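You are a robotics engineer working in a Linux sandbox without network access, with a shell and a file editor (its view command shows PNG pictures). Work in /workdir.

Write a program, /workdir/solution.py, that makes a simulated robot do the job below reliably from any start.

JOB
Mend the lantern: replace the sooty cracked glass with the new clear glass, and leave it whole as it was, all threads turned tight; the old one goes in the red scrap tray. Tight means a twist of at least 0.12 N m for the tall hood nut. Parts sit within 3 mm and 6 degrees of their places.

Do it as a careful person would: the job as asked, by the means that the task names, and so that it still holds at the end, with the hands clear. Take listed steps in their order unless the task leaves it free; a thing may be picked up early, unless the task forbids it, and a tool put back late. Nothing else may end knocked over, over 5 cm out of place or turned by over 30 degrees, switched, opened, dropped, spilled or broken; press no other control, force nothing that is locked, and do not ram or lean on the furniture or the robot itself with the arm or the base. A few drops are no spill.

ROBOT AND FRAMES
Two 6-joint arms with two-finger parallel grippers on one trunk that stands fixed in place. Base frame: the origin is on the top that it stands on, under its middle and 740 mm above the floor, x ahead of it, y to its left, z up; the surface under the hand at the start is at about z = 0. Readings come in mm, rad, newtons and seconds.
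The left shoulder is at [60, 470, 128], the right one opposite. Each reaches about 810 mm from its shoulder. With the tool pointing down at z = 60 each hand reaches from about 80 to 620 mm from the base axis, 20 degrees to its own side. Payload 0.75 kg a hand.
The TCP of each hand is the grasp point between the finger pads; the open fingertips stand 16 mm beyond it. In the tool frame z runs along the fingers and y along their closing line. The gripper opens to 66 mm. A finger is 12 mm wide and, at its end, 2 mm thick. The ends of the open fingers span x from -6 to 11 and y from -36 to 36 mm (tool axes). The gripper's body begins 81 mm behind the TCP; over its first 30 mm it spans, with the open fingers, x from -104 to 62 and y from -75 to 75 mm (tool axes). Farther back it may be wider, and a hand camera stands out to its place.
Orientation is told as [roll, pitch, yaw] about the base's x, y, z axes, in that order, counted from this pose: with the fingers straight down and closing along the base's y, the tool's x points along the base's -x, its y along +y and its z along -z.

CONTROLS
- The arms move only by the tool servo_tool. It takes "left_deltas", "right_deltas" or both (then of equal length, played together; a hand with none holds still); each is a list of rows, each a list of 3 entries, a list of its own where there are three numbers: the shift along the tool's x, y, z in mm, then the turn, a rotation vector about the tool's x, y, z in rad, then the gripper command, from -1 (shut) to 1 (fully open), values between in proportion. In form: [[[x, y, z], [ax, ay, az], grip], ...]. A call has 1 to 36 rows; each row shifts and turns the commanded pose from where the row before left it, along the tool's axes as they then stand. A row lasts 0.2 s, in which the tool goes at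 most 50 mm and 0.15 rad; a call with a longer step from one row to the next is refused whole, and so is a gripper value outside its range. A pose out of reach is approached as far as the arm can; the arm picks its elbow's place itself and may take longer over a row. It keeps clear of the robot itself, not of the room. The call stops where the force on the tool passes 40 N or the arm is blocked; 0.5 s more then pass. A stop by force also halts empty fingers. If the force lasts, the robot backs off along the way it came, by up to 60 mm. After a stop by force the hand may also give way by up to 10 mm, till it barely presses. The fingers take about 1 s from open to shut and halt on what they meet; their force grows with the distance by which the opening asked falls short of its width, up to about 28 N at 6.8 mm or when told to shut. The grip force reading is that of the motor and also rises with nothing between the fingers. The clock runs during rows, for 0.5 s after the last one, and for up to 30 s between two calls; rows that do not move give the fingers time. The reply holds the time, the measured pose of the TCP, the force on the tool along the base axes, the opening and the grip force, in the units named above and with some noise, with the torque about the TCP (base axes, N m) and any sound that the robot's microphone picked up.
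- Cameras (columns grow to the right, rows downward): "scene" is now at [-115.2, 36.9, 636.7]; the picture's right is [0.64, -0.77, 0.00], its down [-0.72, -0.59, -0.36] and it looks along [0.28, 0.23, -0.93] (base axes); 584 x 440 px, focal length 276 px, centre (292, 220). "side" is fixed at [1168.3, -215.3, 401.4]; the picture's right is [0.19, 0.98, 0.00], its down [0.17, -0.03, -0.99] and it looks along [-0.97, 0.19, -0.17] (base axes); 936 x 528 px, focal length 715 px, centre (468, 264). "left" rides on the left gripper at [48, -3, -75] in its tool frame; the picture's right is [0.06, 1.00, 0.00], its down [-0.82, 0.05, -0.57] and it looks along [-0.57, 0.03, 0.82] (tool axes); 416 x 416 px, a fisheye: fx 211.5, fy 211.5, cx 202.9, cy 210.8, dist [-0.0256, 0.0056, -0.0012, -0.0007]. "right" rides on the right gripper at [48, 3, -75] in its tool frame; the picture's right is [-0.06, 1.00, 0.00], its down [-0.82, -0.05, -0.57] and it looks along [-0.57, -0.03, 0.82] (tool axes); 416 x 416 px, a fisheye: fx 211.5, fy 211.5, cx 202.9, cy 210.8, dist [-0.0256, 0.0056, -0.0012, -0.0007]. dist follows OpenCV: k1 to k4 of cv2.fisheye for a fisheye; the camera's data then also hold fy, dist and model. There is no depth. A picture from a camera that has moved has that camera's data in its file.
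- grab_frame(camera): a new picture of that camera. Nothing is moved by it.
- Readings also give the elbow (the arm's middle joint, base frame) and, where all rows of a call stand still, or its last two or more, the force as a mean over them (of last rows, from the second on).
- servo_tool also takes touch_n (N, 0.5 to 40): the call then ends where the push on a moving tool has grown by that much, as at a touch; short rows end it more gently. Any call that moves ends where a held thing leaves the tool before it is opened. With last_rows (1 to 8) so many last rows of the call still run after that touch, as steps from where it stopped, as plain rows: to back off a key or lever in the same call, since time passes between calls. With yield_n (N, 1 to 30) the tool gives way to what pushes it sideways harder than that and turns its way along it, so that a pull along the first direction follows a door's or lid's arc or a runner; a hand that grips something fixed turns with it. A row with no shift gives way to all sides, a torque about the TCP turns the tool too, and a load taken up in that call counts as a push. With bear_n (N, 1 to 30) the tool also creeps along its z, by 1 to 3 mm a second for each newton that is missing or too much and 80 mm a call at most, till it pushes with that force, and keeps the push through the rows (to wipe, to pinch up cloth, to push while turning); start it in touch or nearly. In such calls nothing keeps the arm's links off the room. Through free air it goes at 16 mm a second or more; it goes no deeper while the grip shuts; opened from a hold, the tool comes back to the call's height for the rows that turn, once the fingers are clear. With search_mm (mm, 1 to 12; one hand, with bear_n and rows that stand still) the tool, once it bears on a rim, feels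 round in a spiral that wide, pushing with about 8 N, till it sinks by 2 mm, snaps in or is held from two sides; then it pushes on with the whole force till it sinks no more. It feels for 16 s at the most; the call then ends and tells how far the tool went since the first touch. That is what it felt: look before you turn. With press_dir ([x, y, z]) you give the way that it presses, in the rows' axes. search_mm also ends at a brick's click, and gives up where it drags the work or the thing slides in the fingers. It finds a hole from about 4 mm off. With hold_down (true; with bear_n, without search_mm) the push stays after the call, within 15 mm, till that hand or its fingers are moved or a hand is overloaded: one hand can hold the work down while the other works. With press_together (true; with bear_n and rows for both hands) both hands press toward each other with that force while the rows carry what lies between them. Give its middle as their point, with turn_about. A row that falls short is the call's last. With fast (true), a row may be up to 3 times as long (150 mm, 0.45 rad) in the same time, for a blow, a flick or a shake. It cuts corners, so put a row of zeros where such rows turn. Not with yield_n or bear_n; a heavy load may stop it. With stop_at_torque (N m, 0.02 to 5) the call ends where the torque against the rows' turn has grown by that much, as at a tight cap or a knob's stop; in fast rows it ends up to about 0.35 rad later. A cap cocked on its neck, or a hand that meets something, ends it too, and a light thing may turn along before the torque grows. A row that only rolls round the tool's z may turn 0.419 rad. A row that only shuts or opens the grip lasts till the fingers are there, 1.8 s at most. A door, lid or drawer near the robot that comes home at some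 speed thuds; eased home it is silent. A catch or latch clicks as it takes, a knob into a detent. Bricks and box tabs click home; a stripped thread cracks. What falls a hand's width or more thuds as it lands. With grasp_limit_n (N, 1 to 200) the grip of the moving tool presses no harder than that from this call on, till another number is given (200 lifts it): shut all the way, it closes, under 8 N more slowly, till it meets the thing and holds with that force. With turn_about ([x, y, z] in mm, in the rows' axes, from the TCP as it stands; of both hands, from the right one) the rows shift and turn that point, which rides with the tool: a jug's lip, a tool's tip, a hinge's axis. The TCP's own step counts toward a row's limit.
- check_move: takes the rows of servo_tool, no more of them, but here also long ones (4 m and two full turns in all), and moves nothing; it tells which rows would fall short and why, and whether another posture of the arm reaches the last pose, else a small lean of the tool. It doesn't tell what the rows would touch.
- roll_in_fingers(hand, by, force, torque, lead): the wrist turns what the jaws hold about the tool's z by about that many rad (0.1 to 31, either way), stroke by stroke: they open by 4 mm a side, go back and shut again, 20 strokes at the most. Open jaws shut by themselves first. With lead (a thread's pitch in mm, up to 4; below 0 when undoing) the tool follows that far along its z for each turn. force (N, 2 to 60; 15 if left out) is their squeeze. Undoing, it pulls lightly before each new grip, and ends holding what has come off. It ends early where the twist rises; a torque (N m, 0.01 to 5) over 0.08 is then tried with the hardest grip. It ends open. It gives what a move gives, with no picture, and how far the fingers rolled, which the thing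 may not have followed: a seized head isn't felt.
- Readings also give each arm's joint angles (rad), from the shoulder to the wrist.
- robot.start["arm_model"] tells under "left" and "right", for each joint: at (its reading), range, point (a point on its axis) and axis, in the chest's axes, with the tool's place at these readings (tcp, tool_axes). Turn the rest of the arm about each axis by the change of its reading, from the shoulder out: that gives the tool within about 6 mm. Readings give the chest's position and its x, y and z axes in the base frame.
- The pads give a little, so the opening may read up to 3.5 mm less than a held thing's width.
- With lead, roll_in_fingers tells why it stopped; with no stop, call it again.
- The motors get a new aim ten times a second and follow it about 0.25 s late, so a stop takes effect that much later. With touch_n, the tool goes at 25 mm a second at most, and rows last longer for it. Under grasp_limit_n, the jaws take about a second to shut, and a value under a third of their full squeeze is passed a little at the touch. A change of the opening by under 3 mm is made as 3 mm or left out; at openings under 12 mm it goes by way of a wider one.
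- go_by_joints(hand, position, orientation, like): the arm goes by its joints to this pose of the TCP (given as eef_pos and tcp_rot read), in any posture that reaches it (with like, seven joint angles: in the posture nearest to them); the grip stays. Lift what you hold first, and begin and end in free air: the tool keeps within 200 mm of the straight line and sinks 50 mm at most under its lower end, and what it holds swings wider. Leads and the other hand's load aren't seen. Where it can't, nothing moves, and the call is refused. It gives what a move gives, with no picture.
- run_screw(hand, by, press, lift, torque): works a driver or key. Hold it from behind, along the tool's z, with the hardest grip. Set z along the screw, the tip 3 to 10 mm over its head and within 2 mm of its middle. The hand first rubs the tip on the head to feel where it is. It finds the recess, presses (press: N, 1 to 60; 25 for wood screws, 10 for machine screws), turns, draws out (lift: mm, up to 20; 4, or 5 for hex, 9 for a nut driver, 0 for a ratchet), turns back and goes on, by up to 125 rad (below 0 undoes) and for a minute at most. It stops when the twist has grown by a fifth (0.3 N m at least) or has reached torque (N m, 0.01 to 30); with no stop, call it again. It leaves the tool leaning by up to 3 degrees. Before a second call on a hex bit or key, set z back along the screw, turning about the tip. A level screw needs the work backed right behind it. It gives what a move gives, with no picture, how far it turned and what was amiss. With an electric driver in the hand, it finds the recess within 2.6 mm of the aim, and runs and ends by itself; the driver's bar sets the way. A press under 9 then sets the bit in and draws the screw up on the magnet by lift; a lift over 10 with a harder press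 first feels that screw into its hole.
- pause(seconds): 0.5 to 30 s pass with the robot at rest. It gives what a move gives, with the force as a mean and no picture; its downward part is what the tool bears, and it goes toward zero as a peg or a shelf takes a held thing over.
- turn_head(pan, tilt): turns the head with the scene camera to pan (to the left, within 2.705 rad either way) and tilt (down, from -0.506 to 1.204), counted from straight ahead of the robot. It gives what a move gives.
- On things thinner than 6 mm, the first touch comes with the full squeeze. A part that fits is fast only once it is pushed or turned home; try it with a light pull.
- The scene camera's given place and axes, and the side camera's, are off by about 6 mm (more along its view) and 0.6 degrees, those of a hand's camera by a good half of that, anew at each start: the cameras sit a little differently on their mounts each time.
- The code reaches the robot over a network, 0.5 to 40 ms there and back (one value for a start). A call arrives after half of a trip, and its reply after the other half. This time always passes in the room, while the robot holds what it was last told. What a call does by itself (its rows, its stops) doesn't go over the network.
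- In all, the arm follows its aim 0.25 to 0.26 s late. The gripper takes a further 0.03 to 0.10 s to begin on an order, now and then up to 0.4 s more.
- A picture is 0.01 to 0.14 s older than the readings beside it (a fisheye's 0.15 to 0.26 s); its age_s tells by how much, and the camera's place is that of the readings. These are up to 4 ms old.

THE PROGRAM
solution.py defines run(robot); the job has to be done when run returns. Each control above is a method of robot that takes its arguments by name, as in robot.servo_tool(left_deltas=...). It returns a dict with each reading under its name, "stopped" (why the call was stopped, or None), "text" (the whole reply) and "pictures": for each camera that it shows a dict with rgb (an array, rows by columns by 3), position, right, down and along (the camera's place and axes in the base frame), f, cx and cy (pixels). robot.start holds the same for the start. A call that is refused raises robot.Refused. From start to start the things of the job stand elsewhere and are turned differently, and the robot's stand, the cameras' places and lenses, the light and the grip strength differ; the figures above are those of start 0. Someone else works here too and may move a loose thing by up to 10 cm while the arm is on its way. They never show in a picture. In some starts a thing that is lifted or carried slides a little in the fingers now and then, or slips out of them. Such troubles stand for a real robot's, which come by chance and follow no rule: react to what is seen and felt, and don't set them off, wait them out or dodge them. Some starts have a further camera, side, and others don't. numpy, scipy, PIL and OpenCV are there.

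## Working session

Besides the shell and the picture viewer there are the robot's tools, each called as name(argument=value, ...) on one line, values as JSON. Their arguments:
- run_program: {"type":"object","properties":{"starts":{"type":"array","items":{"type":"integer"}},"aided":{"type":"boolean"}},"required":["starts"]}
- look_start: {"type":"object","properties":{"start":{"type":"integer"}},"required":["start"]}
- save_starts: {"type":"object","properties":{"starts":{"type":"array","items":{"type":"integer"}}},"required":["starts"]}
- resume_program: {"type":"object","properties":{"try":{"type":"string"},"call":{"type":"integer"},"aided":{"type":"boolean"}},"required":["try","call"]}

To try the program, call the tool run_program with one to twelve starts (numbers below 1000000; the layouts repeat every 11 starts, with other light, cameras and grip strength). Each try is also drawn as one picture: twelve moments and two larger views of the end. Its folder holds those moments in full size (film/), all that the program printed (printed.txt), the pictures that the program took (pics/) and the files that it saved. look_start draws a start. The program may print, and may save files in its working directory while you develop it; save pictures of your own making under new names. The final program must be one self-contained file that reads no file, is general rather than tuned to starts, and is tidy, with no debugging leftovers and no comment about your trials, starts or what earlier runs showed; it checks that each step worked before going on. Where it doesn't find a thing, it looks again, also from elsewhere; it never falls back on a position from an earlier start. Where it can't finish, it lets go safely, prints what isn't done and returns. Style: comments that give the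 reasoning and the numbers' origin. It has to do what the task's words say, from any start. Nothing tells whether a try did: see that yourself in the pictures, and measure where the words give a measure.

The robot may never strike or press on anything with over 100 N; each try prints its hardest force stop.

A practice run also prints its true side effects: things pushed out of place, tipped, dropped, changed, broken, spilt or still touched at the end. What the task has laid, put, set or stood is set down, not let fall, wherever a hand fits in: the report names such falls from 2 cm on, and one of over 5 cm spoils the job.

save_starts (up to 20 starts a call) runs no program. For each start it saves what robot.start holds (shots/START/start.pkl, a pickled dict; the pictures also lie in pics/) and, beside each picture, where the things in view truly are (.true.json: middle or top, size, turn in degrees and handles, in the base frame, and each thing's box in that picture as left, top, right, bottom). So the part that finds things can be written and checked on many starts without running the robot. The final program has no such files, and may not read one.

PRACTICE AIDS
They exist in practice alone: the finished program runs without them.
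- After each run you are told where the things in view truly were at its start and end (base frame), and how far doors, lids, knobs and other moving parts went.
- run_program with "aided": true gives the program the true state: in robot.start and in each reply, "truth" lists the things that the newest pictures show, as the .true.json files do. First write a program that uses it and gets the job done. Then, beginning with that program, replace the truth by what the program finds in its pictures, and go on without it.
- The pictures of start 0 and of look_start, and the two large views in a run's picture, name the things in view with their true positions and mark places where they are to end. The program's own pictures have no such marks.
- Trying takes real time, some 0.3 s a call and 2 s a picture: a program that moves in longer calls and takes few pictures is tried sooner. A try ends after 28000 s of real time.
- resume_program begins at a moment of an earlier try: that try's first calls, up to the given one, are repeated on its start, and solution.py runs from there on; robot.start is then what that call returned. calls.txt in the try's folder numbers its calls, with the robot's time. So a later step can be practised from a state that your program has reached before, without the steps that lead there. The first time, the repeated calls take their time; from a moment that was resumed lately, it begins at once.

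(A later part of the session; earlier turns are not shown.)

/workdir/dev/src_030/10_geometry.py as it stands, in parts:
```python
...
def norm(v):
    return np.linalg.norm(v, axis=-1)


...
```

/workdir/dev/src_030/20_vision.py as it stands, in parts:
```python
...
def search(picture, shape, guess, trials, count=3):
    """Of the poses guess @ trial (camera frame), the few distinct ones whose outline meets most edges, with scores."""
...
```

```bash
cd /workdir; python3 dev/sum.py 030; grep -n "STEP 9" runs/030_start68/log.txt; sed -n '/STEP 9/,$p' runs/030_start68/log.txt | grep -v trace | cut -c1-200 | head -70
```

```text
start67 tw0.143/0.171/0.181 r0.67 tw0.155/0.180/0.192 r-0.16 | drift  | pics 6 14 15 5 5 13 7 6 6 8 7 7 13
start68 4:STOP 4:SLIP 9:FAIL | drift  | pics 6 16 15 7 5 18 7 6
start78 tw0.118/0.181/0.208 r0.16 tw0.165/0.154/0.197 r1.03 | drift  | pics 6 14 15 5 5 13 7 6 6 8 9 7 7
start79 9:miss tw0.127/0.160/0.212 r-0.03 tw0.141/0.197/0.201 r0.99 | drift  | pics 6 18 15 5 5 21 7 8 8 23 7 7 7
start80 tw0.136/0.204/0.243 r-0.34 tw0.129/0.167/0.186 r-0.85 | drift  | pics 6 16 14 5 5 18 7 6 6 8 10 7 10
start81 9:miss 9:miss 9:miss 9:miss 9:miss 9:miss 9:miss tw0.162/0.149/-0.004 r0.58 tw0.122/0.185/0.194 r0.68 | drift  | pics 6 14 15 5 5 10 18 6 26 8 10 7 7
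start82 tw0.149/0.175/0.188 r0.31 tw0.147/0.174/0.194 r-1.17 | drift  | pics 6 16 14 5 5 7 14 7 6 22 7 7 13
start83 tw0.134/0.149/0.053 r-1.25 tw0.137/0.202/0.199 r0.92 | drift  | pics 6 15 19 5 5 21 8 6 6 8 16 7 11
start84 tw0.153/0.126/0.235 r-0.47 tw0.120/0.171/0.196 r0.04 | drift  | pics 6 14 15 5 5 7 7 6 6 8 7 7 7
start85 8:miss tw0.174/0.167/0.205 r0.03 tw0.148/0.138/0.214 r-0.33 | drift  | pics 6 14 15 5 5 19 8 14 6 8 7 8 12
start86 tw0.162/0.172/0.187 r0.22 tw0.103/0.170/0.217 r-0.40 | drift  | pics 6 14 15 5 5 7 7 6 6 8 7 7 10
start87 9:miss tw0.135/0.183/0.204 r0.31 tw0.159/0.183/0.173 r-0.55 | drift  | pics 6 14 14 5 5 7 15 7 8 8 9 16 7
245:[517 704s p80] STEP 9 put on the hood real 1392 cpu 62
[517 704s p80] STEP 9 put on the hood real 1392 cpu 62
[517 704s p80] bring hood left lantern
[520 710s p81] near hood 0.53 0.60 168 [-0.3 -1.8  8.5 -0.6  1.5 -2.3] [110.  270.2  53.3]
[520 710s p81] grip hood 4.05 0.26 0.00
[524 716s p82] near hood 0.92 0.70 157 [-0.7  3.4  2.3 -6.1 -1.4  0.1] [110.  273.4  56.1]
[526 718s p82]   from [ -0.2   0.4 -22.4] [ 1.9 -5.5  0.7]
[527 719s p82]   from [-0.8 -0.2 -9.2] [ 0.3 -1.   4.3]
[529 723s p82] shut p [109.9 274.8  48.9] tilt [-0.2  0.3] roll 1.42 F [ 0.7 -2.3  2.5] tw 0.012 w 0.40 0.00
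[531 726s p82] bring hood left lantern
[534 731s p83] near hood 0.91 0.73 181 [-0.4  0.1 -0.1 -0.  -0.2 -0.2] [109.6 273.6  56. ]
[534 731s p83] grip hood 3.53 0.26 0.00
[538 737s p84] near hood 0.97 0.87 157 [ 0.2  0.3  0.1 -0.2 -0.   0.1] [109.8 273.8  56. ]
[539 738s p84]   from [  0.    0.9 -21.3] [ 2.  -5.9  0.5]
[540 739s p84]   from [  0.1  -0.3 -10.5] [ 0.7 -0.6  3.9]
[545 745s p84] shut p [110.  272.2  51.9] tilt [-0.2 -0.5] roll 1.42 F [ 0.2 -0.9 -3.6] tw 0.028 w 0.00 2.80
[547 749s p84] bring hood left lantern
[550 753s p85] near hood 0.94 0.87 181 [-0.1  0.1 -0.2  0.3  0.  -0.2] [109.7 273.9  55.9]
[550 753s p85] grip hood 3.50 0.26 0.00
[554 759s p86] near hood 0.92 0.67 156 [ 0.4 -0.3  0.1 -0.2  0.1  0.2] [110.  273.6  55.9]
[556 760s p86]   from [  0.5   0.1 -21.7] [-0.8 -0.8 -4.6]
[557 762s p86]   from [ -1.    0.8 -11.3] [ 0.9 -0.3  4.2]
[559 766s p86] shut p [109.2 274.4  47.9] tilt [-0.4  0.4] roll 1.42 F [ 0.6 -1.4  2.1] tw 0.022 w 0.00 0.00
[561 769s p86] bring hood left lantern
[564 774s p87] near hood 0.91 0.70 181 [-0.3  0.1 -0.  -0.1 -0.  -0.3] [109.7 273.8  55.9]
[564 774s p87] grip hood 3.50 0.26 0.00
[568 780s p88] near hood 0.94 0.73 157 [-0.   0.   0.2 -0.1 -0.2  0.3] [109.7 273.8  56.1]
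[569 780s p88]   from [ -0.1   0.8 -20.7] [ 1.6 -6.7  0. ]
[570 782s p88]   from [ 0.1 -0.9 -9.8] [ 0.6 -0.4  4.8]
[572 786s p88] shut p [109.  274.4  48.7] tilt [-0.4 -0. ] roll 1.43 F [ 0.8 -2.6  2.2] tw 0.022 w 0.00 25.10
[574 789s p88] bring hood left lantern
[577 794s p89] near hood 0.91 0.70 179 [ 0.3  0.1 -0.1  0.3  0.3 -0.2] [110.  273.9  56.1]
[577 794s p89] grip hood 3.41 0.26 0.00
[581 799s p90] near hood 0.93 0.70 157 [-0.1 -0.3  0.1 -0.1 -0.1  0.1] [109.8 273.6  56.2]
[581 799s p90]   from [  0.1   0.7 -20.5] [-0.1 -0.7  3.9]
[582 801s p90]   from [-0.5 -0.4 -9.9] [-0.4  1.1  3.4]
[585 806s p90] shut p [109.4 273.8  49. ] tilt [-0.4  0.1] roll 1.43 F [ 0.5 -2.1  2.1] tw 0.022 w 0.00 0.70
[587 809s p90] bring hood left lantern
[590 814s p91] near hood 0.91 0.73 181 [ 0.1  0.2 -0.2  0.2 -0.  -0.2] [109.9 273.8  56. ]
[590 814s p91] grip hood 3.50 0.26 0.00
[594 819s p92] near hood 0.94 0.73 157 [ 0.2  0.   0.2 -0.2  0.   0.2] [110.1 273.8  56.2]
[595 820s p92]   from [  0.5   0.6 -20.1] [ 0.6 -4.8 -1. ]
[596 822s p92]   from [ -0.9   0.3 -10.5] [-0.2 -1.1  4.5]
[599 826s p92] shut p [110.2 273.1  49.7] tilt [0.  0.2] roll 1.42 F [-0.2  1.7 -0.2] tw 0.021 w 0.00 2.90
[601 830s p92] bring hood left lantern
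[604 834s p93] near hood 0.92 0.70 181 [-0.3 -0.3 -0.4  0.2  0.   0. ] [109.7 273.5  55.8]
[604 834s p93] grip hood 3.51 0.26 0.00
[608 840s p94] near hood 0.93 0.73 156 [ 0.2  0.3  0.2 -0.2 -0.1 -0. ] [110.  273.8  56.1]
[610 842s p94]   from [  0.6   0.5 -18.3] [-1.6  4.8 -1.1]
[611 843s p94]   from [  0.1   1.4 -11.2] [1. 0. 3.]
[614 848s p94] shut p [109.5 272.7  49.3] tilt [0.1 0.1] roll 1.42 F [-0.2  1.3 -0.6] tw 0.011 w 0.00 10.80
[616 851s p94] bring hood left lantern
[619 856s p95] near hood 0.93 0.73 181 [-0.1 -0.2 -0.   0.1  0.3 -0.2] [109.9 273.6  56. ]
[619 856s p95] grip hood 3.44 0.26 0.00
[623 862s p96] near hood 0.93 0.73 157 [-0.   0.2  0.1 -0.2 -0.2  0.2] [109.9 273.8  56.1]
[623 862s p96]   from [  0.7   0.2 -21.3] [-0.2 -0.5  3.7]
[624 863s p96]   from [-1.   0.3 -9.9] [ 0.2 -0.7  3.7]
[626 867s p96] shut p [109.3 274.6  48.8] tilt [-0.5  0.3] roll 1.42 F [ 0.5 -2.5  2.1] tw -0.027 w 0.00 7.80
[628 871s p96] bring hood left lantern
[631 875s p97] near hood 0.93 0.80 181 [ 0.1 -0.2 -0.3  0.2  0.2 -0.1] [110.  273.6  55.8]
[631 875s p97] grip hood 3.46 0.26 0.00
[635 881s p98] near hood 0.94 0.77 156 [ 0.1  0.3  0.5 -0.1 -0.1  0.3] [110.2 273.9  56.3]
[637 883s p98]   from [  0.1   1.  -21.6] [ 1.1 -6.3 -1.2]
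[638 884s p98]   from [ -0.7  -0.5 -10.4] [-0.5 -0.6  3.7]
[641 889s p98] shut p [110.4 273.3  51.2] tilt [-0.3 -0.4] roll 1.43 F [ 1.1 -4.  -0.7] tw -0.041 w 0.00 11.20
[643 892s p98] bring hood left lantern
[646 897s p99] near hood 0.91 0.63 180 [-0.3 -0.2 -0.4  0.   0.1 -0.3] [109.8 273.8  55.9]
[646 897s p99] grip hood 3.43 0.26 0.00
[650 902s p100] near hood 0.94 0.73 156 [ 0.5 -0.   0.2 -0.1 -0.1  0.1] [110.3 273.6  56.1]
[651 903s p100]   from [  0.9   0.1 -18.7] [-1.3  4.8 -2.1]
[652 905s p100]   from [ -0.3   1.1 -11.2] [-1.5 -1.9  2.9]
```

View /workdir/runs/030_start68/film.png

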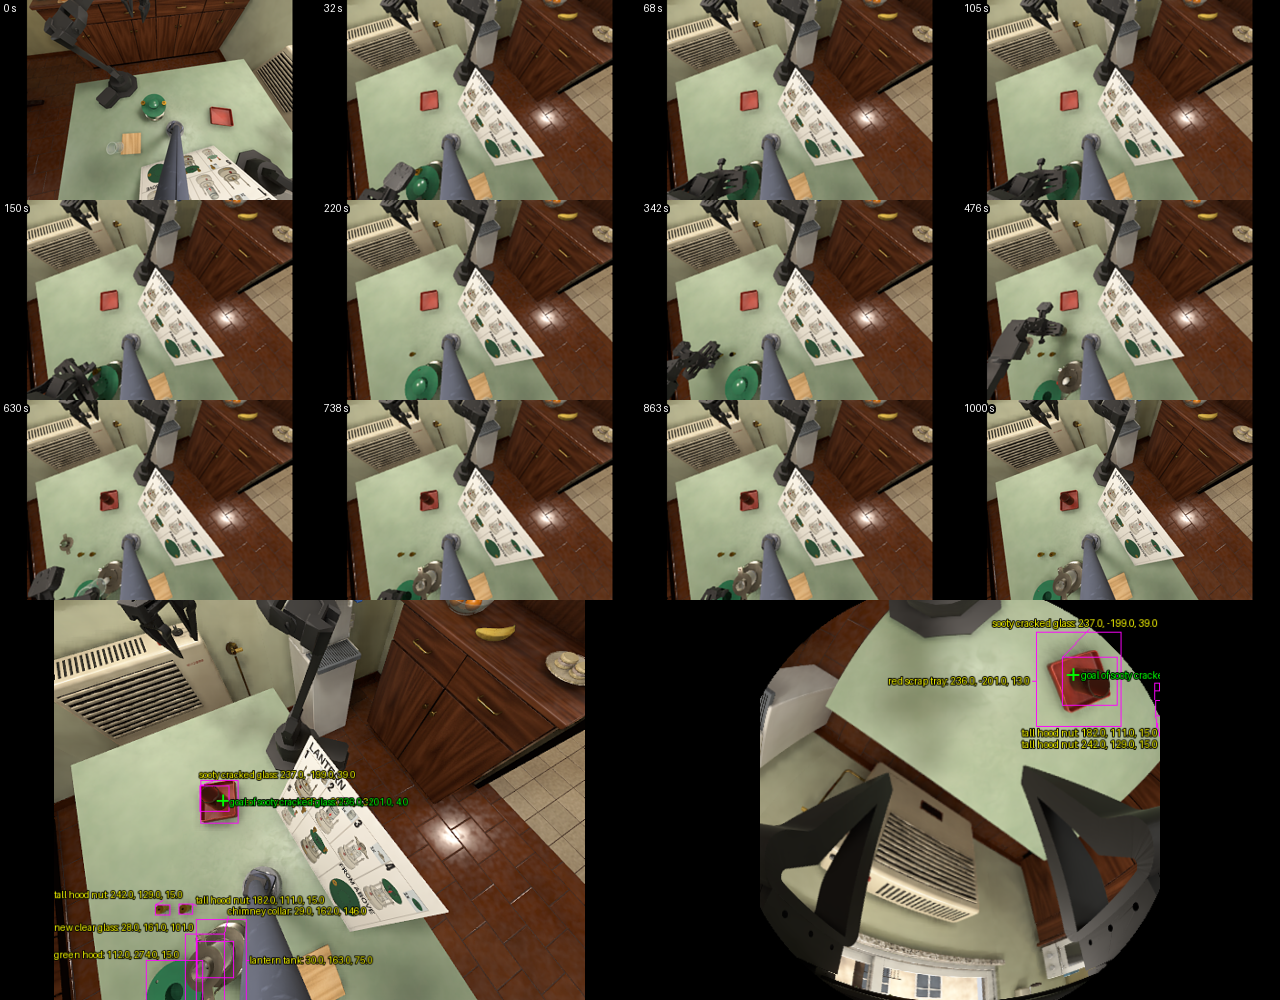

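```bash
cd /workdir && sed -n '/STEP 4/,/STEP 5/p' runs/030_start68/log.txt | grep -v trace | cut -c1-220; cat dev/v2.py
```

```text
[259 352s p37] STEP 4 take off the hood real 790 cpu 22
[259 352s p37] bring hood left [200. 250.]
[262 359s p38] near lantern 0.93 0.69 145 [-0.1 -1.1 -0.6  0.8  0.1 -1.2] [ 25.3 162.  149.2]
[262 359s p38]   own hood 0.94 132 [ 0.1 -0.   0.   0.   0.1  0.6]
[262 359s p38] grip hood 0.82 0.00 0.00
[266 365s p39] near lantern 0.89 0.68 186 [ 0.3 -0.   0.2 -0.1  0.  -0.1] [ 25.5 161.7 149.4]
[266 365s p39]   own hood 0.93 156 [ 0.1  0.1  0.  -0.1  0.1  0.2]
[268 366s p39]   from [  0.9   0.1 -20.4] [-0.8 -1.8 -4. ]
[269 368s p39]   from [ -1.2   1.9 -12.2] [-0.2 -1.9  2.9]
[271 370s p39] shut p [ 26.  162.1 161.3] tilt [-0.1  0. ] roll 0.78 F [ 0.3 -0.5  3.8] tw 0.011 w 49.60 18.40
[274 374s p40]   held hood 0.94 141 [ 0.3  0.6  0.1  0.1  0.  -0.2] 49.60
[275 376s p40] STOP servo_tool {} stopped in row 6 (left hand): the held thing left the tool; the commanded pose is now the measured one
[275 376s p40] SLIP hood [ 89.3 179.3 221.9]
[280 383s p41] near hood 0.20 0.27 181 [-9.9  3.5 -0.2  0.1  0.   1.6] [ 86.4 189.4  28.8]
[280 383s p41] far hood 0.40 0.37 181 1.00 [112.2 266.3  44.3] [ 0.1 -0.3  0.9] 
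[283 387s p42] near hood 0.27 0.17 181 [-9.9  5.7 -2.1  0.3  0.1  1.4] [ 88.3 190.7  26.9]
[283 387s p42] far hood 0.46 0.30 181 1.00 [129.  284.3  42.7] [0.2 0.2 1. ] 
[286 392s p43] near hood 0.27 0.11 119 [ 9.4  7.5  0.  -0.   0.  -2.3] [100.8 175.9  29. ]
[286 392s p43] far hood 0.54 0.37 166 0.92 [126.4 268.7  41.8] [0.2 0.1 1. ] 
[289 396s p44] near hood 0.28 0.67 181 [ 9.9 -8.2  0.2  0.  -0.1 -0.2] [ 88.3 166.5  29.2]
[289 396s p44] far hood 0.67 0.46 135 0.75 [110.6 273.   45.1] [-0.  -0.1  1. ] 
[289 396s p44] found hood [110.6 273.   45.1] 
[289 396s p44] STEP 5 take off the collar real 864 cpu 28
# raw crops: run:pic ...
from lib import *
import sys
ims=[]
for a in sys.argv[1:]:
    run,n=a.split(':');p=load(run,int(n))
    ims.append(draw(p,[],k=2.5,crop=[50,30,370,350],gam=0.9))
while len(ims)%2: ims.append(0*ims[0])
Image.fromarray(np.vstack([np.hstack(ims[i:i+2]) for i in range(0,len(ims),2)])).save('m.png')
```

```bash
cd /workdir/dev && python3 v2.py 030_68:41 030_68:44 030_68:83 030_68:84
```

```text
(no output)
```

View /workdir/dev/m.png

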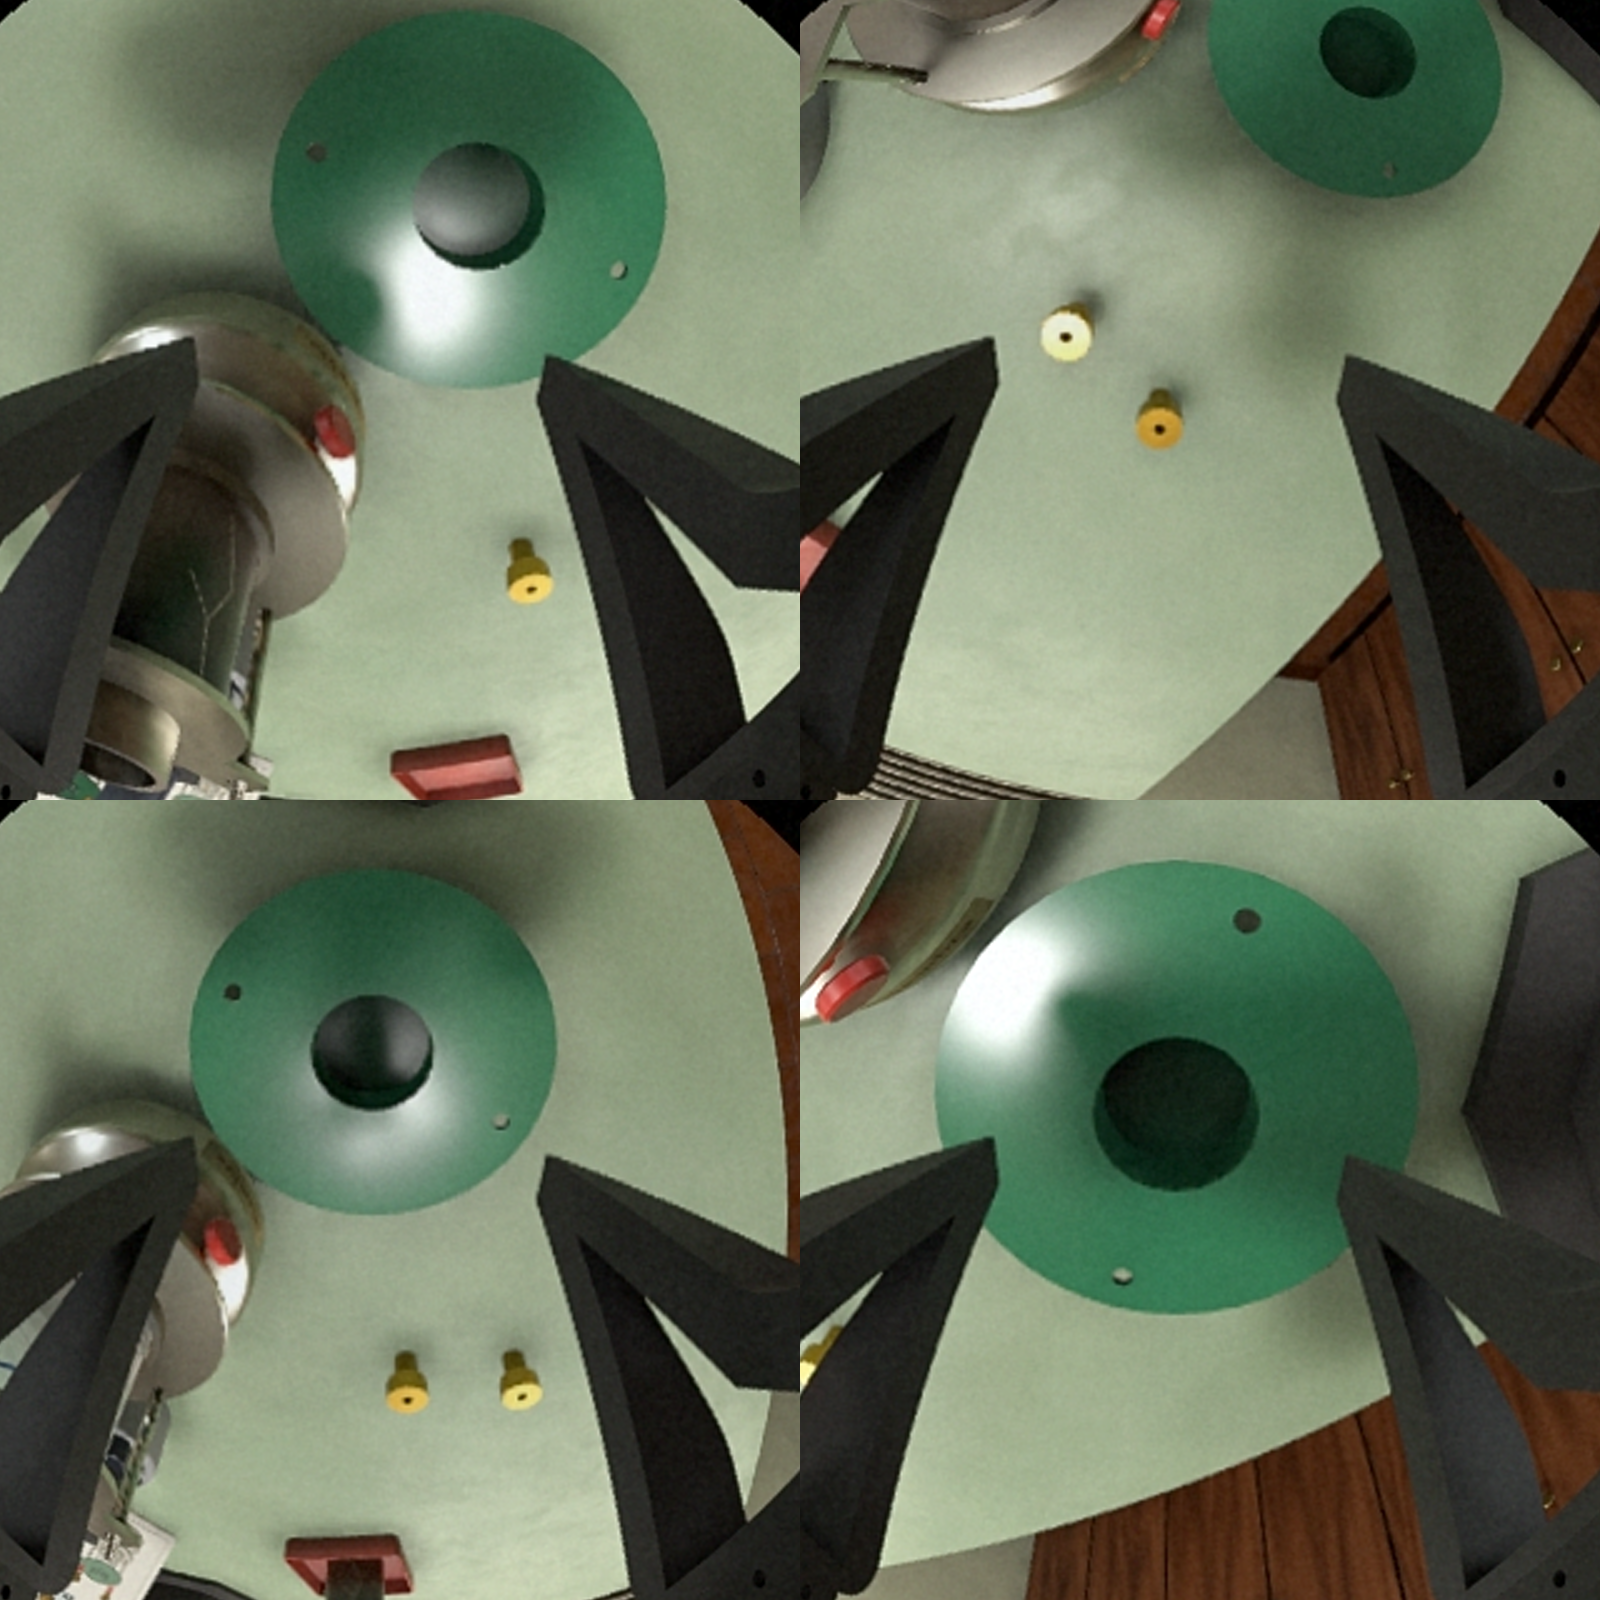

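```bash
cd /workdir && cat > dev/drift.py <<'EOF'
import re,sys,glob,numpy as np
for d in sorted(sum([glob.glob('/workdir/runs/%s*'%r) for r in sys.argv[1:]],[])):
    step=0;last=None;out=[];first={};end={}
    for l in open(d+'/log.txt'):
        m=re.search(r'STEP (\d+)',l)
        if m: step=int(m.group(1))
        m=re.search(r'p(\d+)\] (near|far) lantern (\S+) .*\[\s*(-?[\d.]+)\s+(-?[\d.]+)\s+(1[45][\d.]+)\s*\]',l) or re.search(r'p(\d+)\]   (cal) (\S+) .*\[\s*(-?[\d.]+)\s+(-?[\d.]+)\s+(149[\d.]+)\s*\]',l)
        if m and (float(m.group(3))>0.6 or m.group(2)=='cal'):
            p=np.array([float(m.group(4)),float(m.group(5))])
            if last is not None and np.linalg.norm(p-last)>4: out.append('s%d/p%s:%.0f'%(step,m.group(1),np.linalg.norm(p-last)))
            last=p
    print(d[-7:],*out)
EOF
python3 dev/drift.py 030; sed -n '/STEP 9/,/STEP 10/p' runs/030_start81/log.txt | grep -v "trace\|from" | cut -c1-190 | head -70
```

```text
start67 s11/p86:6 s13/p100:28
start68
start78
start79 s2/p13:4 s2/p20:4 s11/p117:5 s13/p131:4
start80 s11/p92:9 s11/p97:10 s13/p109:35
start81 s11/p114:5 s13/p131:4
start82 s2/p18:4 s7/p63:12 s8/p71:13 s13/p117:8
start83 s6/p66:9 s7/p75:10 s11/p100:6
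start84
start85 s6/p59:8 s7/p68:8 s11/p101:5 s12/p111:4 s13/p116:30
start86 s11/p82:6
start87 s7/p62:12 s8/p70:13
[551 766s p79] STEP 9 put on the hood real 1462 cpu 63
[551 766s p79] bring hood right lantern
[554 780s p80] near hood 0.95 0.77 172 [ 0.3  0.1 -0.2  0.1  0.  -0.3] [ 320.7 -480.7   27.7]
[554 780s p80] grip hood 1.42 -3.14 0.00
[558 783s p81] near hood 0.92 0.60 158 [-0.3 -0.3 -0.   0.1 -0.  -0.2] [ 321.  -480.4   27.7]
[563 789s p81] shut p [ 319.8 -480.3   21.9] tilt [-0.8 -0.3] roll -0.06 F [ 3.2 -0.1 -1.9] tw -0.018 w 49.50 18.50
[566 793s p82]   held hood 0.90 141 [ 0.1 -0.3  0.1  0.  -0.1  0.1] 49.50
[569 800s p83]   held hood 0.83 143 [-0.2 -0.1 -3.1  0.4 -0.4 -0.4] 49.10
[569 800s p83] near lantern 0.80 0.73 203 [-0.6 -0.2  0.8 -0.  -0.5 -0.3] [ 175.8 -117.3  149.6]
[578 810s p83]   steered [  0.2  -0.4 -14.5] [-0.3  0.3 -0.3]
[585 815s p83] lowered 10.0 p [ 177.2 -117.   175.9] tilt [ 0.4 -0.9] roll -1.35 F [-1.3 -2.8 -1.1] tw -0.049 w 48.40 18.60
[587 816s p84]   held hood 0.82 141 [-1.4 -0.2 -0.   0.3  0.9 -0.5] 48.40
[587 816s p84]   down False [-1.6  0.2 10.  -0.4  0.1 -0.3]
[591 821s p85]   held hood 0.81 141 [-0.1 -0.   0.1  0.3  0.4 -0.3] 48.40
[591 821s p85] near lantern 0.76 0.70 208 [-0.2 -0.4  0.4 -0.1  0.1  0.3] [ 175.5 -117.5  150. ]
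[598 828s p85]   steered [  0.    0.1 -13.7] [ 0.  -0.2  0.1]
[606 834s p85] lowered 9.5 p [ 178.5 -118.1  175.7] tilt [ 0.7 -1.4] roll -1.37 F [1.4 5.1 0.3] tw 0.023 w 48.40 17.60
[608 835s p86]   held hood 0.80 139 [ 0.2 -0.  -0.   0.1  0.9 -1.1] 48.20
[608 835s p86]   down False [ 0.5  0.4  9.5 -0.4 -0.  -1.1]
[612 840s p87]   held hood 0.79 140 [-0.2  0.1  0.2  0.1  0.3 -0.6] 48.40
[612 840s p87] near lantern 0.77 0.71 222 [-0.   0.2 -0.1  0.2 -0.1 -0.2] [ 175.6 -117.4  149.8]
[621 848s p87]   steered [  0.3   0.  -12.9] [ 0.1 -0.2  0.2]
[628 853s p87] lowered 9.6 p [ 178.3 -118.8  175.5] tilt [ 0.7 -1.4] roll -1.39 F [-2.3 -3.6  1.7] tw -0.022 w 48.40 18.30
[630 854s p88]   held hood 0.78 140 [ 0.1 -0.  -0.1 -0.   0.4  0.5] 48.40
[630 854s p88]   down False [ 0.6 -0.4  9.5 -0.5  0.3  0.4]
[634 859s p89]   held hood 0.80 141 [-0.   0.2  0.  -0.1  0.1 -0.6] 48.40
[634 859s p89] near lantern 0.77 0.71 198 [-0.2 -0.7  0.2 -0.1 -0.1  0.2] [ 175.  -117.9  150. ]
[650 872s p89]   steered [ -0.1  -0.2 -10.9] [-0.1 -0.4 -0.2]
[656 877s p89] lowered 9.4 p [ 178.  -118.1  175.6] tilt [ 0.8 -1.5] roll -1.40 F [-2.1 -4.2  1.7] tw -0.006 w 48.20 18.20
[658 878s p90]   held hood 0.78 139 [ 0.1 -0.1 -0.  -0.   0.3  0.5] 48.20
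[658 878s p90]   down False [ 0.3  0.8  9.4 -0.5  0.5  0.8]
[662 883s p91]   held hood 0.79 140 [-0.2  0.2  0.1 -0.1 -0.  -0.2] 48.20
[662 883s p91] near lantern 0.76 0.69 201 [ 0.3  0.6 -0.6 -0.1  0.2  0. ] [ 175.6 -117.5  149.4]
[674 894s p91]   steered [ -0.1   0.3 -13.9] [-0.3  0.4  0.4]
[682 900s p91] lowered 10.0 p [ 178.  -117.6  175.6] tilt [ 1.3 -1.8] roll -1.37 F [-1.5 -2.7  2.2] tw 0.010 w 48.20 18.10
[684 901s p92]   held hood 0.78 139 [ 0.3 -0.1 -0.  -0.   0.8  0.1] 48.20
[684 901s p92]   down False [-0.4  0.6 10.  -0.4  0.  -0.5]
[688 905s p93]   held hood 0.82 139 [-0.   0.   0.  -0.   0.5 -0.3] 48.20
[688 905s p93] near lantern 0.72 0.75 202 [-0.4 -0.6  0.5  0.   0.2  0.2] [ 175.  -117.8  149.9]
[696 913s p93]   steered [  0.3  -0.  -12.4] [ 0.   0.1 -0.2]
[704 919s p93] lowered 8.6 p [ 176.6 -118.2  174.7] tilt [ 1.7 -2. ] roll -1.39 F [-1.7 -3.5  1.8] tw 0.053 w 48.20 18.30
[706 920s p94]   held hood 0.81 139 [ 0.1 -0.2  0.9  0.3  0.8 -0.3] 48.20
[706 920s p94]   down False [-0.8 -0.3  9.5 -0.4 -0.1  0.3]
[710 925s p95]   held hood 0.81 139 [-0.2  0.1  0.2  0.1  0.3  0.1] 48.20
[710 925s p95] near lantern 0.83 0.83 207 [ 0.6 -0.3 -0.6  0.1  0.2 -0. ] [ 175.4 -118.3  149.3]
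[723 936s p95]   steered [ -0.1   0.1 -13.7] [ 0.1  0.3 -0.2]
[730 941s p95] lowered 10.3 p [ 178.3 -118.7  174.7] tilt [ 1.8 -2.3] roll -1.39 F [-1.4 -0.7  4. ] tw 0.004 w 48.00 17.40
[732 942s p96]   held hood 0.80 140 [-0.2 -0.1 -0.1  0.   0.6 -0.4] 48.00
[732 942s p96]   down False [-0.2  0.5 10.2 -0.7 -0.2 -0.1]
[736 953s p97]   held hood 0.79 140 [-0.2  0.2  0.1 -0.2  0.2  0. ] 48.00
[743 959s p97]   steered [-0.6 -0.7 -4.1] [-0.3  0.1  0.1]
[748 963s p97] lowered -1.6 p [ 317.2 -479.4   23.5] tilt [-2.4  0.6] roll -0.14 F [-2.1  1.1 10.2] tw 0.011 w 48.00 16.80
[752 967s p98] near hood 0.83 0.17 156 [ 0.1  0.2  0.5  0.4 -0.7 -3. ] [ 320.2 -479.1   27.8]
[752 967s p98] far hood 0.88 0.43 155 0.86 [ 320.3 -479.    27.9] [0. 0. 1.] 
[752 967s p98] left hood [ 320.3 -479.    27.9] False  
[755 976s p99]   seat collar 0.85 0.76 [ 0.9 -0.2 -0.6 -0.3 -0.3 -0.2]
[755 976s p99] bring hood right lantern
[758 984s p100] near hood 0.97 0.97 177 [ 0.4  0.3 -0.2 -0.1  0.1 -0.1] [ 319.8 -479.3   27.7]
[758 984s p100] grip hood 1.46 -3.14 0.00
[762 988s p101] near hood 0.94 0.80 157 [-0.4 -0.1  0.1 -0.1 -0.3 -0.3] [ 320.2 -479.2   27.8]
[768 995s p101] shut p [ 320.  -479.4   20.7] tilt [-0.9  0.2] roll 0.10 F [ 5.2 -0.4 -1.4] tw -0.072 w 49.50 18.80
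[771 998s p102]   held hood 0.90 141 [-0.1  0.1 -0.  -0.   0.1  0.2] 49.50
[774 1005s p103]   held hood 0.95 141 [-0.1 -0.1  0.1  0.1 -0.1 -0.2] 49.50
[774 1005s p103] near lantern 0.82 0.74 193 [-0.8  0.  -0.  -0.  -0.3  0.1] [ 175.4 -118.6  149.3]
[783 1015s p103]   steered [ -0.5  -0.1 -12.3] [-0.3  0.   0.4]
[795 1024s p103] lowered 0.6 p [ 176.1 -117.2  161.7] tilt [ 0.  -0.7] roll -1.35 F [-0.3  0.1  5.3] tw 0.076 w 49.50 18.20
[797 1025s p104]   held hood 0.91 141 [ 0.1 -0.1 -0.1  0.1  0.1  0.1] 49.50
[797 1025s p104]   down True [-0.2  1.4  0.5 -0.4  0.2 -0.1]
[801 1029s p105]   seat hood 0.94 0.67 [-0.1  1.2 -0.1  0.3  0.4  0.1]
[801 1029s p105] left hood [ 175.9 -117.5  168.1] True  
```

```bash
cd /workdir && for s in 80 67 85; do echo == $s; sed -n '/STEP 13/,/STEP 14/p' runs/030_start$s/log.txt | grep -v "trace\|from\|own" | cut -c1-170 | tail -42; done
```

```text
== 80
[947 1165s p116] twist 0.027 friction 0.029 0.25
[948 1166s p116] twist -0.039 friction 0.029 0.25
[949 1166s p116] twist 0.009 friction 0.029 0.25
[950 1167s p116] twist 0.007 friction 0.029 0.25
[951 1168s p116] twist -0.001 friction 0.029 0.25
[952 1169s p116] twist -0.001 friction 0.029 0.25
[953 1170s p116] twist -0.018 friction 0.029 0.25
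[954 1170s p116] twist -0.022 friction 0.029 0.25
[955 1171s p116] twist 0.032 friction 0.029 0.25
[956 1172s p116] twist -0.022 friction 0.029 0.25
[960 1177s p117] near lantern 0.87 0.79 185 [ 0.3 -0.2 -0.   0.1  0.  -0.2] [104.2 111.2 149.4]
[966 1182s p117] gripped second nut miss 0.34 rise 0.14 w 21.10  
[969 1185s p117] twist 0.017 friction 0.029 0.25
[970 1186s p117] twist 0.018 friction 0.029 0.25
[971 1187s p117] twist -0.038 friction 0.029 0.25
[972 1187s p117] twist -0.014 friction 0.029 0.25
[973 1188s p117] twist 0.028 friction 0.029 0.25
[974 1189s p117] twist -0.002 friction 0.029 0.25
[975 1190s p117] twist 0.026 friction 0.029 0.25
[976 1190s p117] twist 0.025 friction 0.029 0.25
[977 1191s p117] twist 0.015 friction 0.029 0.25
[978 1192s p117] twist 0.014 friction 0.029 0.25
[979 1193s p117] twist 0.024 friction 0.029 0.25
[980 1194s p117] twist -0.005 friction 0.029 0.25
[981 1194s p117] twist 0.005 friction 0.029 0.25
[982 1195s p117] twist 0.009 friction 0.029 0.25
[983 1196s p117] twist 0.024 friction 0.029 0.25
[984 1197s p117] twist 0.009 friction 0.029 0.25
[985 1197s p117] twist -0.002 friction 0.029 0.25
[986 1198s p117] twist 0.015 friction 0.029 0.25
[987 1199s p117] twist -0.013 friction 0.029 0.25
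[988 1200s p117] twist -0.028 friction 0.029 0.25
[989 1200s p117] twist -0.006 friction 0.029 0.25
[993 1206s p118] near lantern 0.86 0.79 184 [ 3.1 -0.8  0.1  0.1 -0.1 -0.2] [104.3 108.  149.4]
[1000 1212s p118] gripped second nut miss 0.18 rise -0.85 w 21.40  
[1005 1217s p118] twist 0.074 friction 0.029 0.25
[1008 1219s p118] twist 0.119 friction 0.029 0.06
[1011 1222s p118] twist 0.129 friction 0.029 0.06
[1014 1225s p118] twist 0.167 friction 0.029 0.06
[1017 1228s p118] twist 0.186 friction 0.029 0.06
[1019 1230s p118] TIGHT second nut -0.85 [176.5]  
[1019 1230s p118] STEP 14 take the hands away real 2942 cpu 88
== 67
[865 1093s p108] gripped second nut miss 0.60 rise 0.71 w 20.50  
[868 1096s p108] twist -0.030 friction 0.034 0.25
[869 1097s p108] twist -0.011 friction 0.034 0.25
[870 1098s p108] twist -0.019 friction 0.034 0.25
[871 1099s p108] twist -0.012 friction 0.034 0.25
[872 1099s p108] twist -0.003 friction 0.034 0.25
[873 1100s p108] twist -0.020 friction 0.034 0.25
[874 1101s p108] twist -0.030 friction 0.034 0.25
[875 1102s p108] twist -0.018 friction 0.034 0.25
[876 1102s p108] twist 0.003 friction 0.034 0.25
[877 1103s p108] twist 0.005 friction 0.034 0.25
[878 1104s p108] twist -0.011 friction 0.034 0.25
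[879 1105s p108] twist -0.011 friction 0.034 0.25
[880 1105s p108] twist -0.008 friction 0.034 0.25
[881 1106s p108] twist -0.018 friction 0.034 0.25
[882 1107s p108] twist 0.002 friction 0.034 0.25
[883 1108s p108] twist 0.023 friction 0.034 0.25
[884 1108s p108] twist 0.032 friction 0.034 0.25
[885 1109s p108] twist -0.021 friction 0.034 0.25
[886 1110s p108] twist 0.014 friction 0.034 0.25
[887 1110s p108] twist -0.016 friction 0.034 0.25
[888 1111s p108] twist -0.018 friction 0.034 0.25
[892 1116s p109] near lantern 0.76 0.78 231 [-1.1 -0.2  0.   0.1  0.1 -0.7] [194.  -13.4 149.2]
[896 1120s p109] gripped second nut miss 0.58 rise 0.01 w 21.20  
[899 1123s p109] twist -0.033 friction 0.034 0.25
[900 1124s p109] twist 0.038 friction 0.034 0.25
[903 1126s p109] twist 0.123 friction 0.034 0.25
[906 1129s p109] twist 0.167 friction 0.034 0.06
[909 1132s p109] twist 0.153 friction 0.034 0.06
[912 1135s p109] twist 0.151 friction 0.034 0.06
[915 1138s p109] twist 0.133 friction 0.034 0.06
[918 1140s p109] twist 0.119 friction 0.034 0.06
[921 1143s p109] twist 0.045 friction 0.034 0.06
[926 1151s p110] near lantern 0.88 0.76 215 [ 0.5  0.1 -0.3 -0.3 -0.4 -0.4] [194.4 -13.6 148.9]
[930 1159s p111] near lantern 0.91 0.88 282 [-0.2  0.1  0.3  0.2 -0.1 -0.1] [194.4 -13.4 149.2]
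[943 1169s p112] near lantern 0.84 0.78 251 [ 0.1 -0.5 -0.   0.1  0.4  0.3] [194.2 -13.8 149.1]
[947 1173s p112] gripped second nut miss 0.19 rise -0.16 w 20.90  
[952 1178s p112] twist 0.155 friction 0.034 0.06
[955 1180s p112] twist 0.180 friction 0.034 0.06
[958 1183s p112] twist 0.192 friction 0.034 0.06
[960 1186s p112] TIGHT second nut -0.16 [160.4 186.1]  
[960 1186s p112] STEP 14 take the hands away real 2768 cpu 76
== 85
[957 1170s p123] twist 0.028 friction 0.023 0.25
[958 1170s p123] twist 0.027 friction 0.023 0.25
[959 1171s p123] twist 0.012 friction 0.023 0.25
[960 1172s p123] twist 0.027 friction 0.023 0.25
[961 1173s p123] twist -0.021 friction 0.023 0.25
[962 1173s p123] twist -0.010 friction 0.023 0.25
[966 1179s p124] near lantern 0.90 0.81 181 [ 3.2 -0.7  0.4 -0.1 -0.1 -0.1] [112.3  74.8 149.5]
[969 1182s p124] gripped second nut miss 0.39 rise 0.33 w 21.40  
[972 1184s p124] twist -0.022 friction 0.023 0.25
[973 1185s p124] twist -0.008 friction 0.023 0.25
[974 1186s p124] twist 0.003 friction 0.023 0.25
[975 1186s p124] twist 0.001 friction 0.023 0.25
[976 1187s p124] twist 0.027 friction 0.023 0.25
[979 1190s p124] twist 0.021 friction 0.023 0.25
[980 1191s p124] twist 0.027 friction 0.023 0.25
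[981 1191s p124] twist 0.032 friction 0.023 0.25
[984 1194s p124] twist 0.033 friction 0.023 0.25
[985 1195s p124] twist 0.013 friction 0.023 0.25
[986 1196s p124] twist 0.024 friction 0.023 0.25
[989 1198s p124] twist 0.028 friction 0.023 0.25
[990 1199s p124] twist 0.029 friction 0.023 0.25
[991 1200s p124] twist -0.023 friction 0.023 0.25
[992 1200s p124] twist 0.010 friction 0.023 0.25
[993 1201s p124] twist 0.027 friction 0.023 0.25
[994 1202s p124] twist 0.014 friction 0.023 0.25
[995 1203s p124] twist -0.000 friction 0.023 0.25
[996 1203s p124] twist 0.028 friction 0.023 0.25
[999 1206s p124] twist 0.102 friction 0.023 0.25
[1002 1209s p124] twist 0.080 friction 0.023 0.06
[1005 1212s p124] twist 0.115 friction 0.023 0.06
[1010 1221s p125] near lantern 0.89 0.87 249 [ 0.4  0.2 -0.9 -0.  -0.2 -0. ] [112.6  74.5 148.6]
[1014 1228s p126] near lantern 0.82 0.69 251 [ 0.5 -0.   0.2 -0.1  0.2  0. ] [112.7  74.  148.8]
[1024 1236s p127] near lantern 0.87 0.77 191 [-0.4 -0.4  0.3 -0.3 -0.4 -0.1] [112.3  74.3 149.2]
[1025 1238s p127] gripped second nut miss 0.42 rise -0.33 w 20.40  
[1028 1240s p127] twist -0.003 friction 0.023 0.06
[1031 1243s p127] twist 0.100 friction 0.023 0.06
[1034 1246s p127] twist 0.128 friction 0.023 0.06
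[1037 1249s p127] twist 0.148 friction 0.023 0.06
[1040 1251s p127] twist 0.138 friction 0.023 0.06
[1043 1254s p127] twist 0.214 friction 0.023 0.06
[1045 1257s p127] TIGHT second nut -0.33 [ 97.6 176.2]  
[1045 1257s p127] STEP 14 take the hands away real 2993 cpu 84
```

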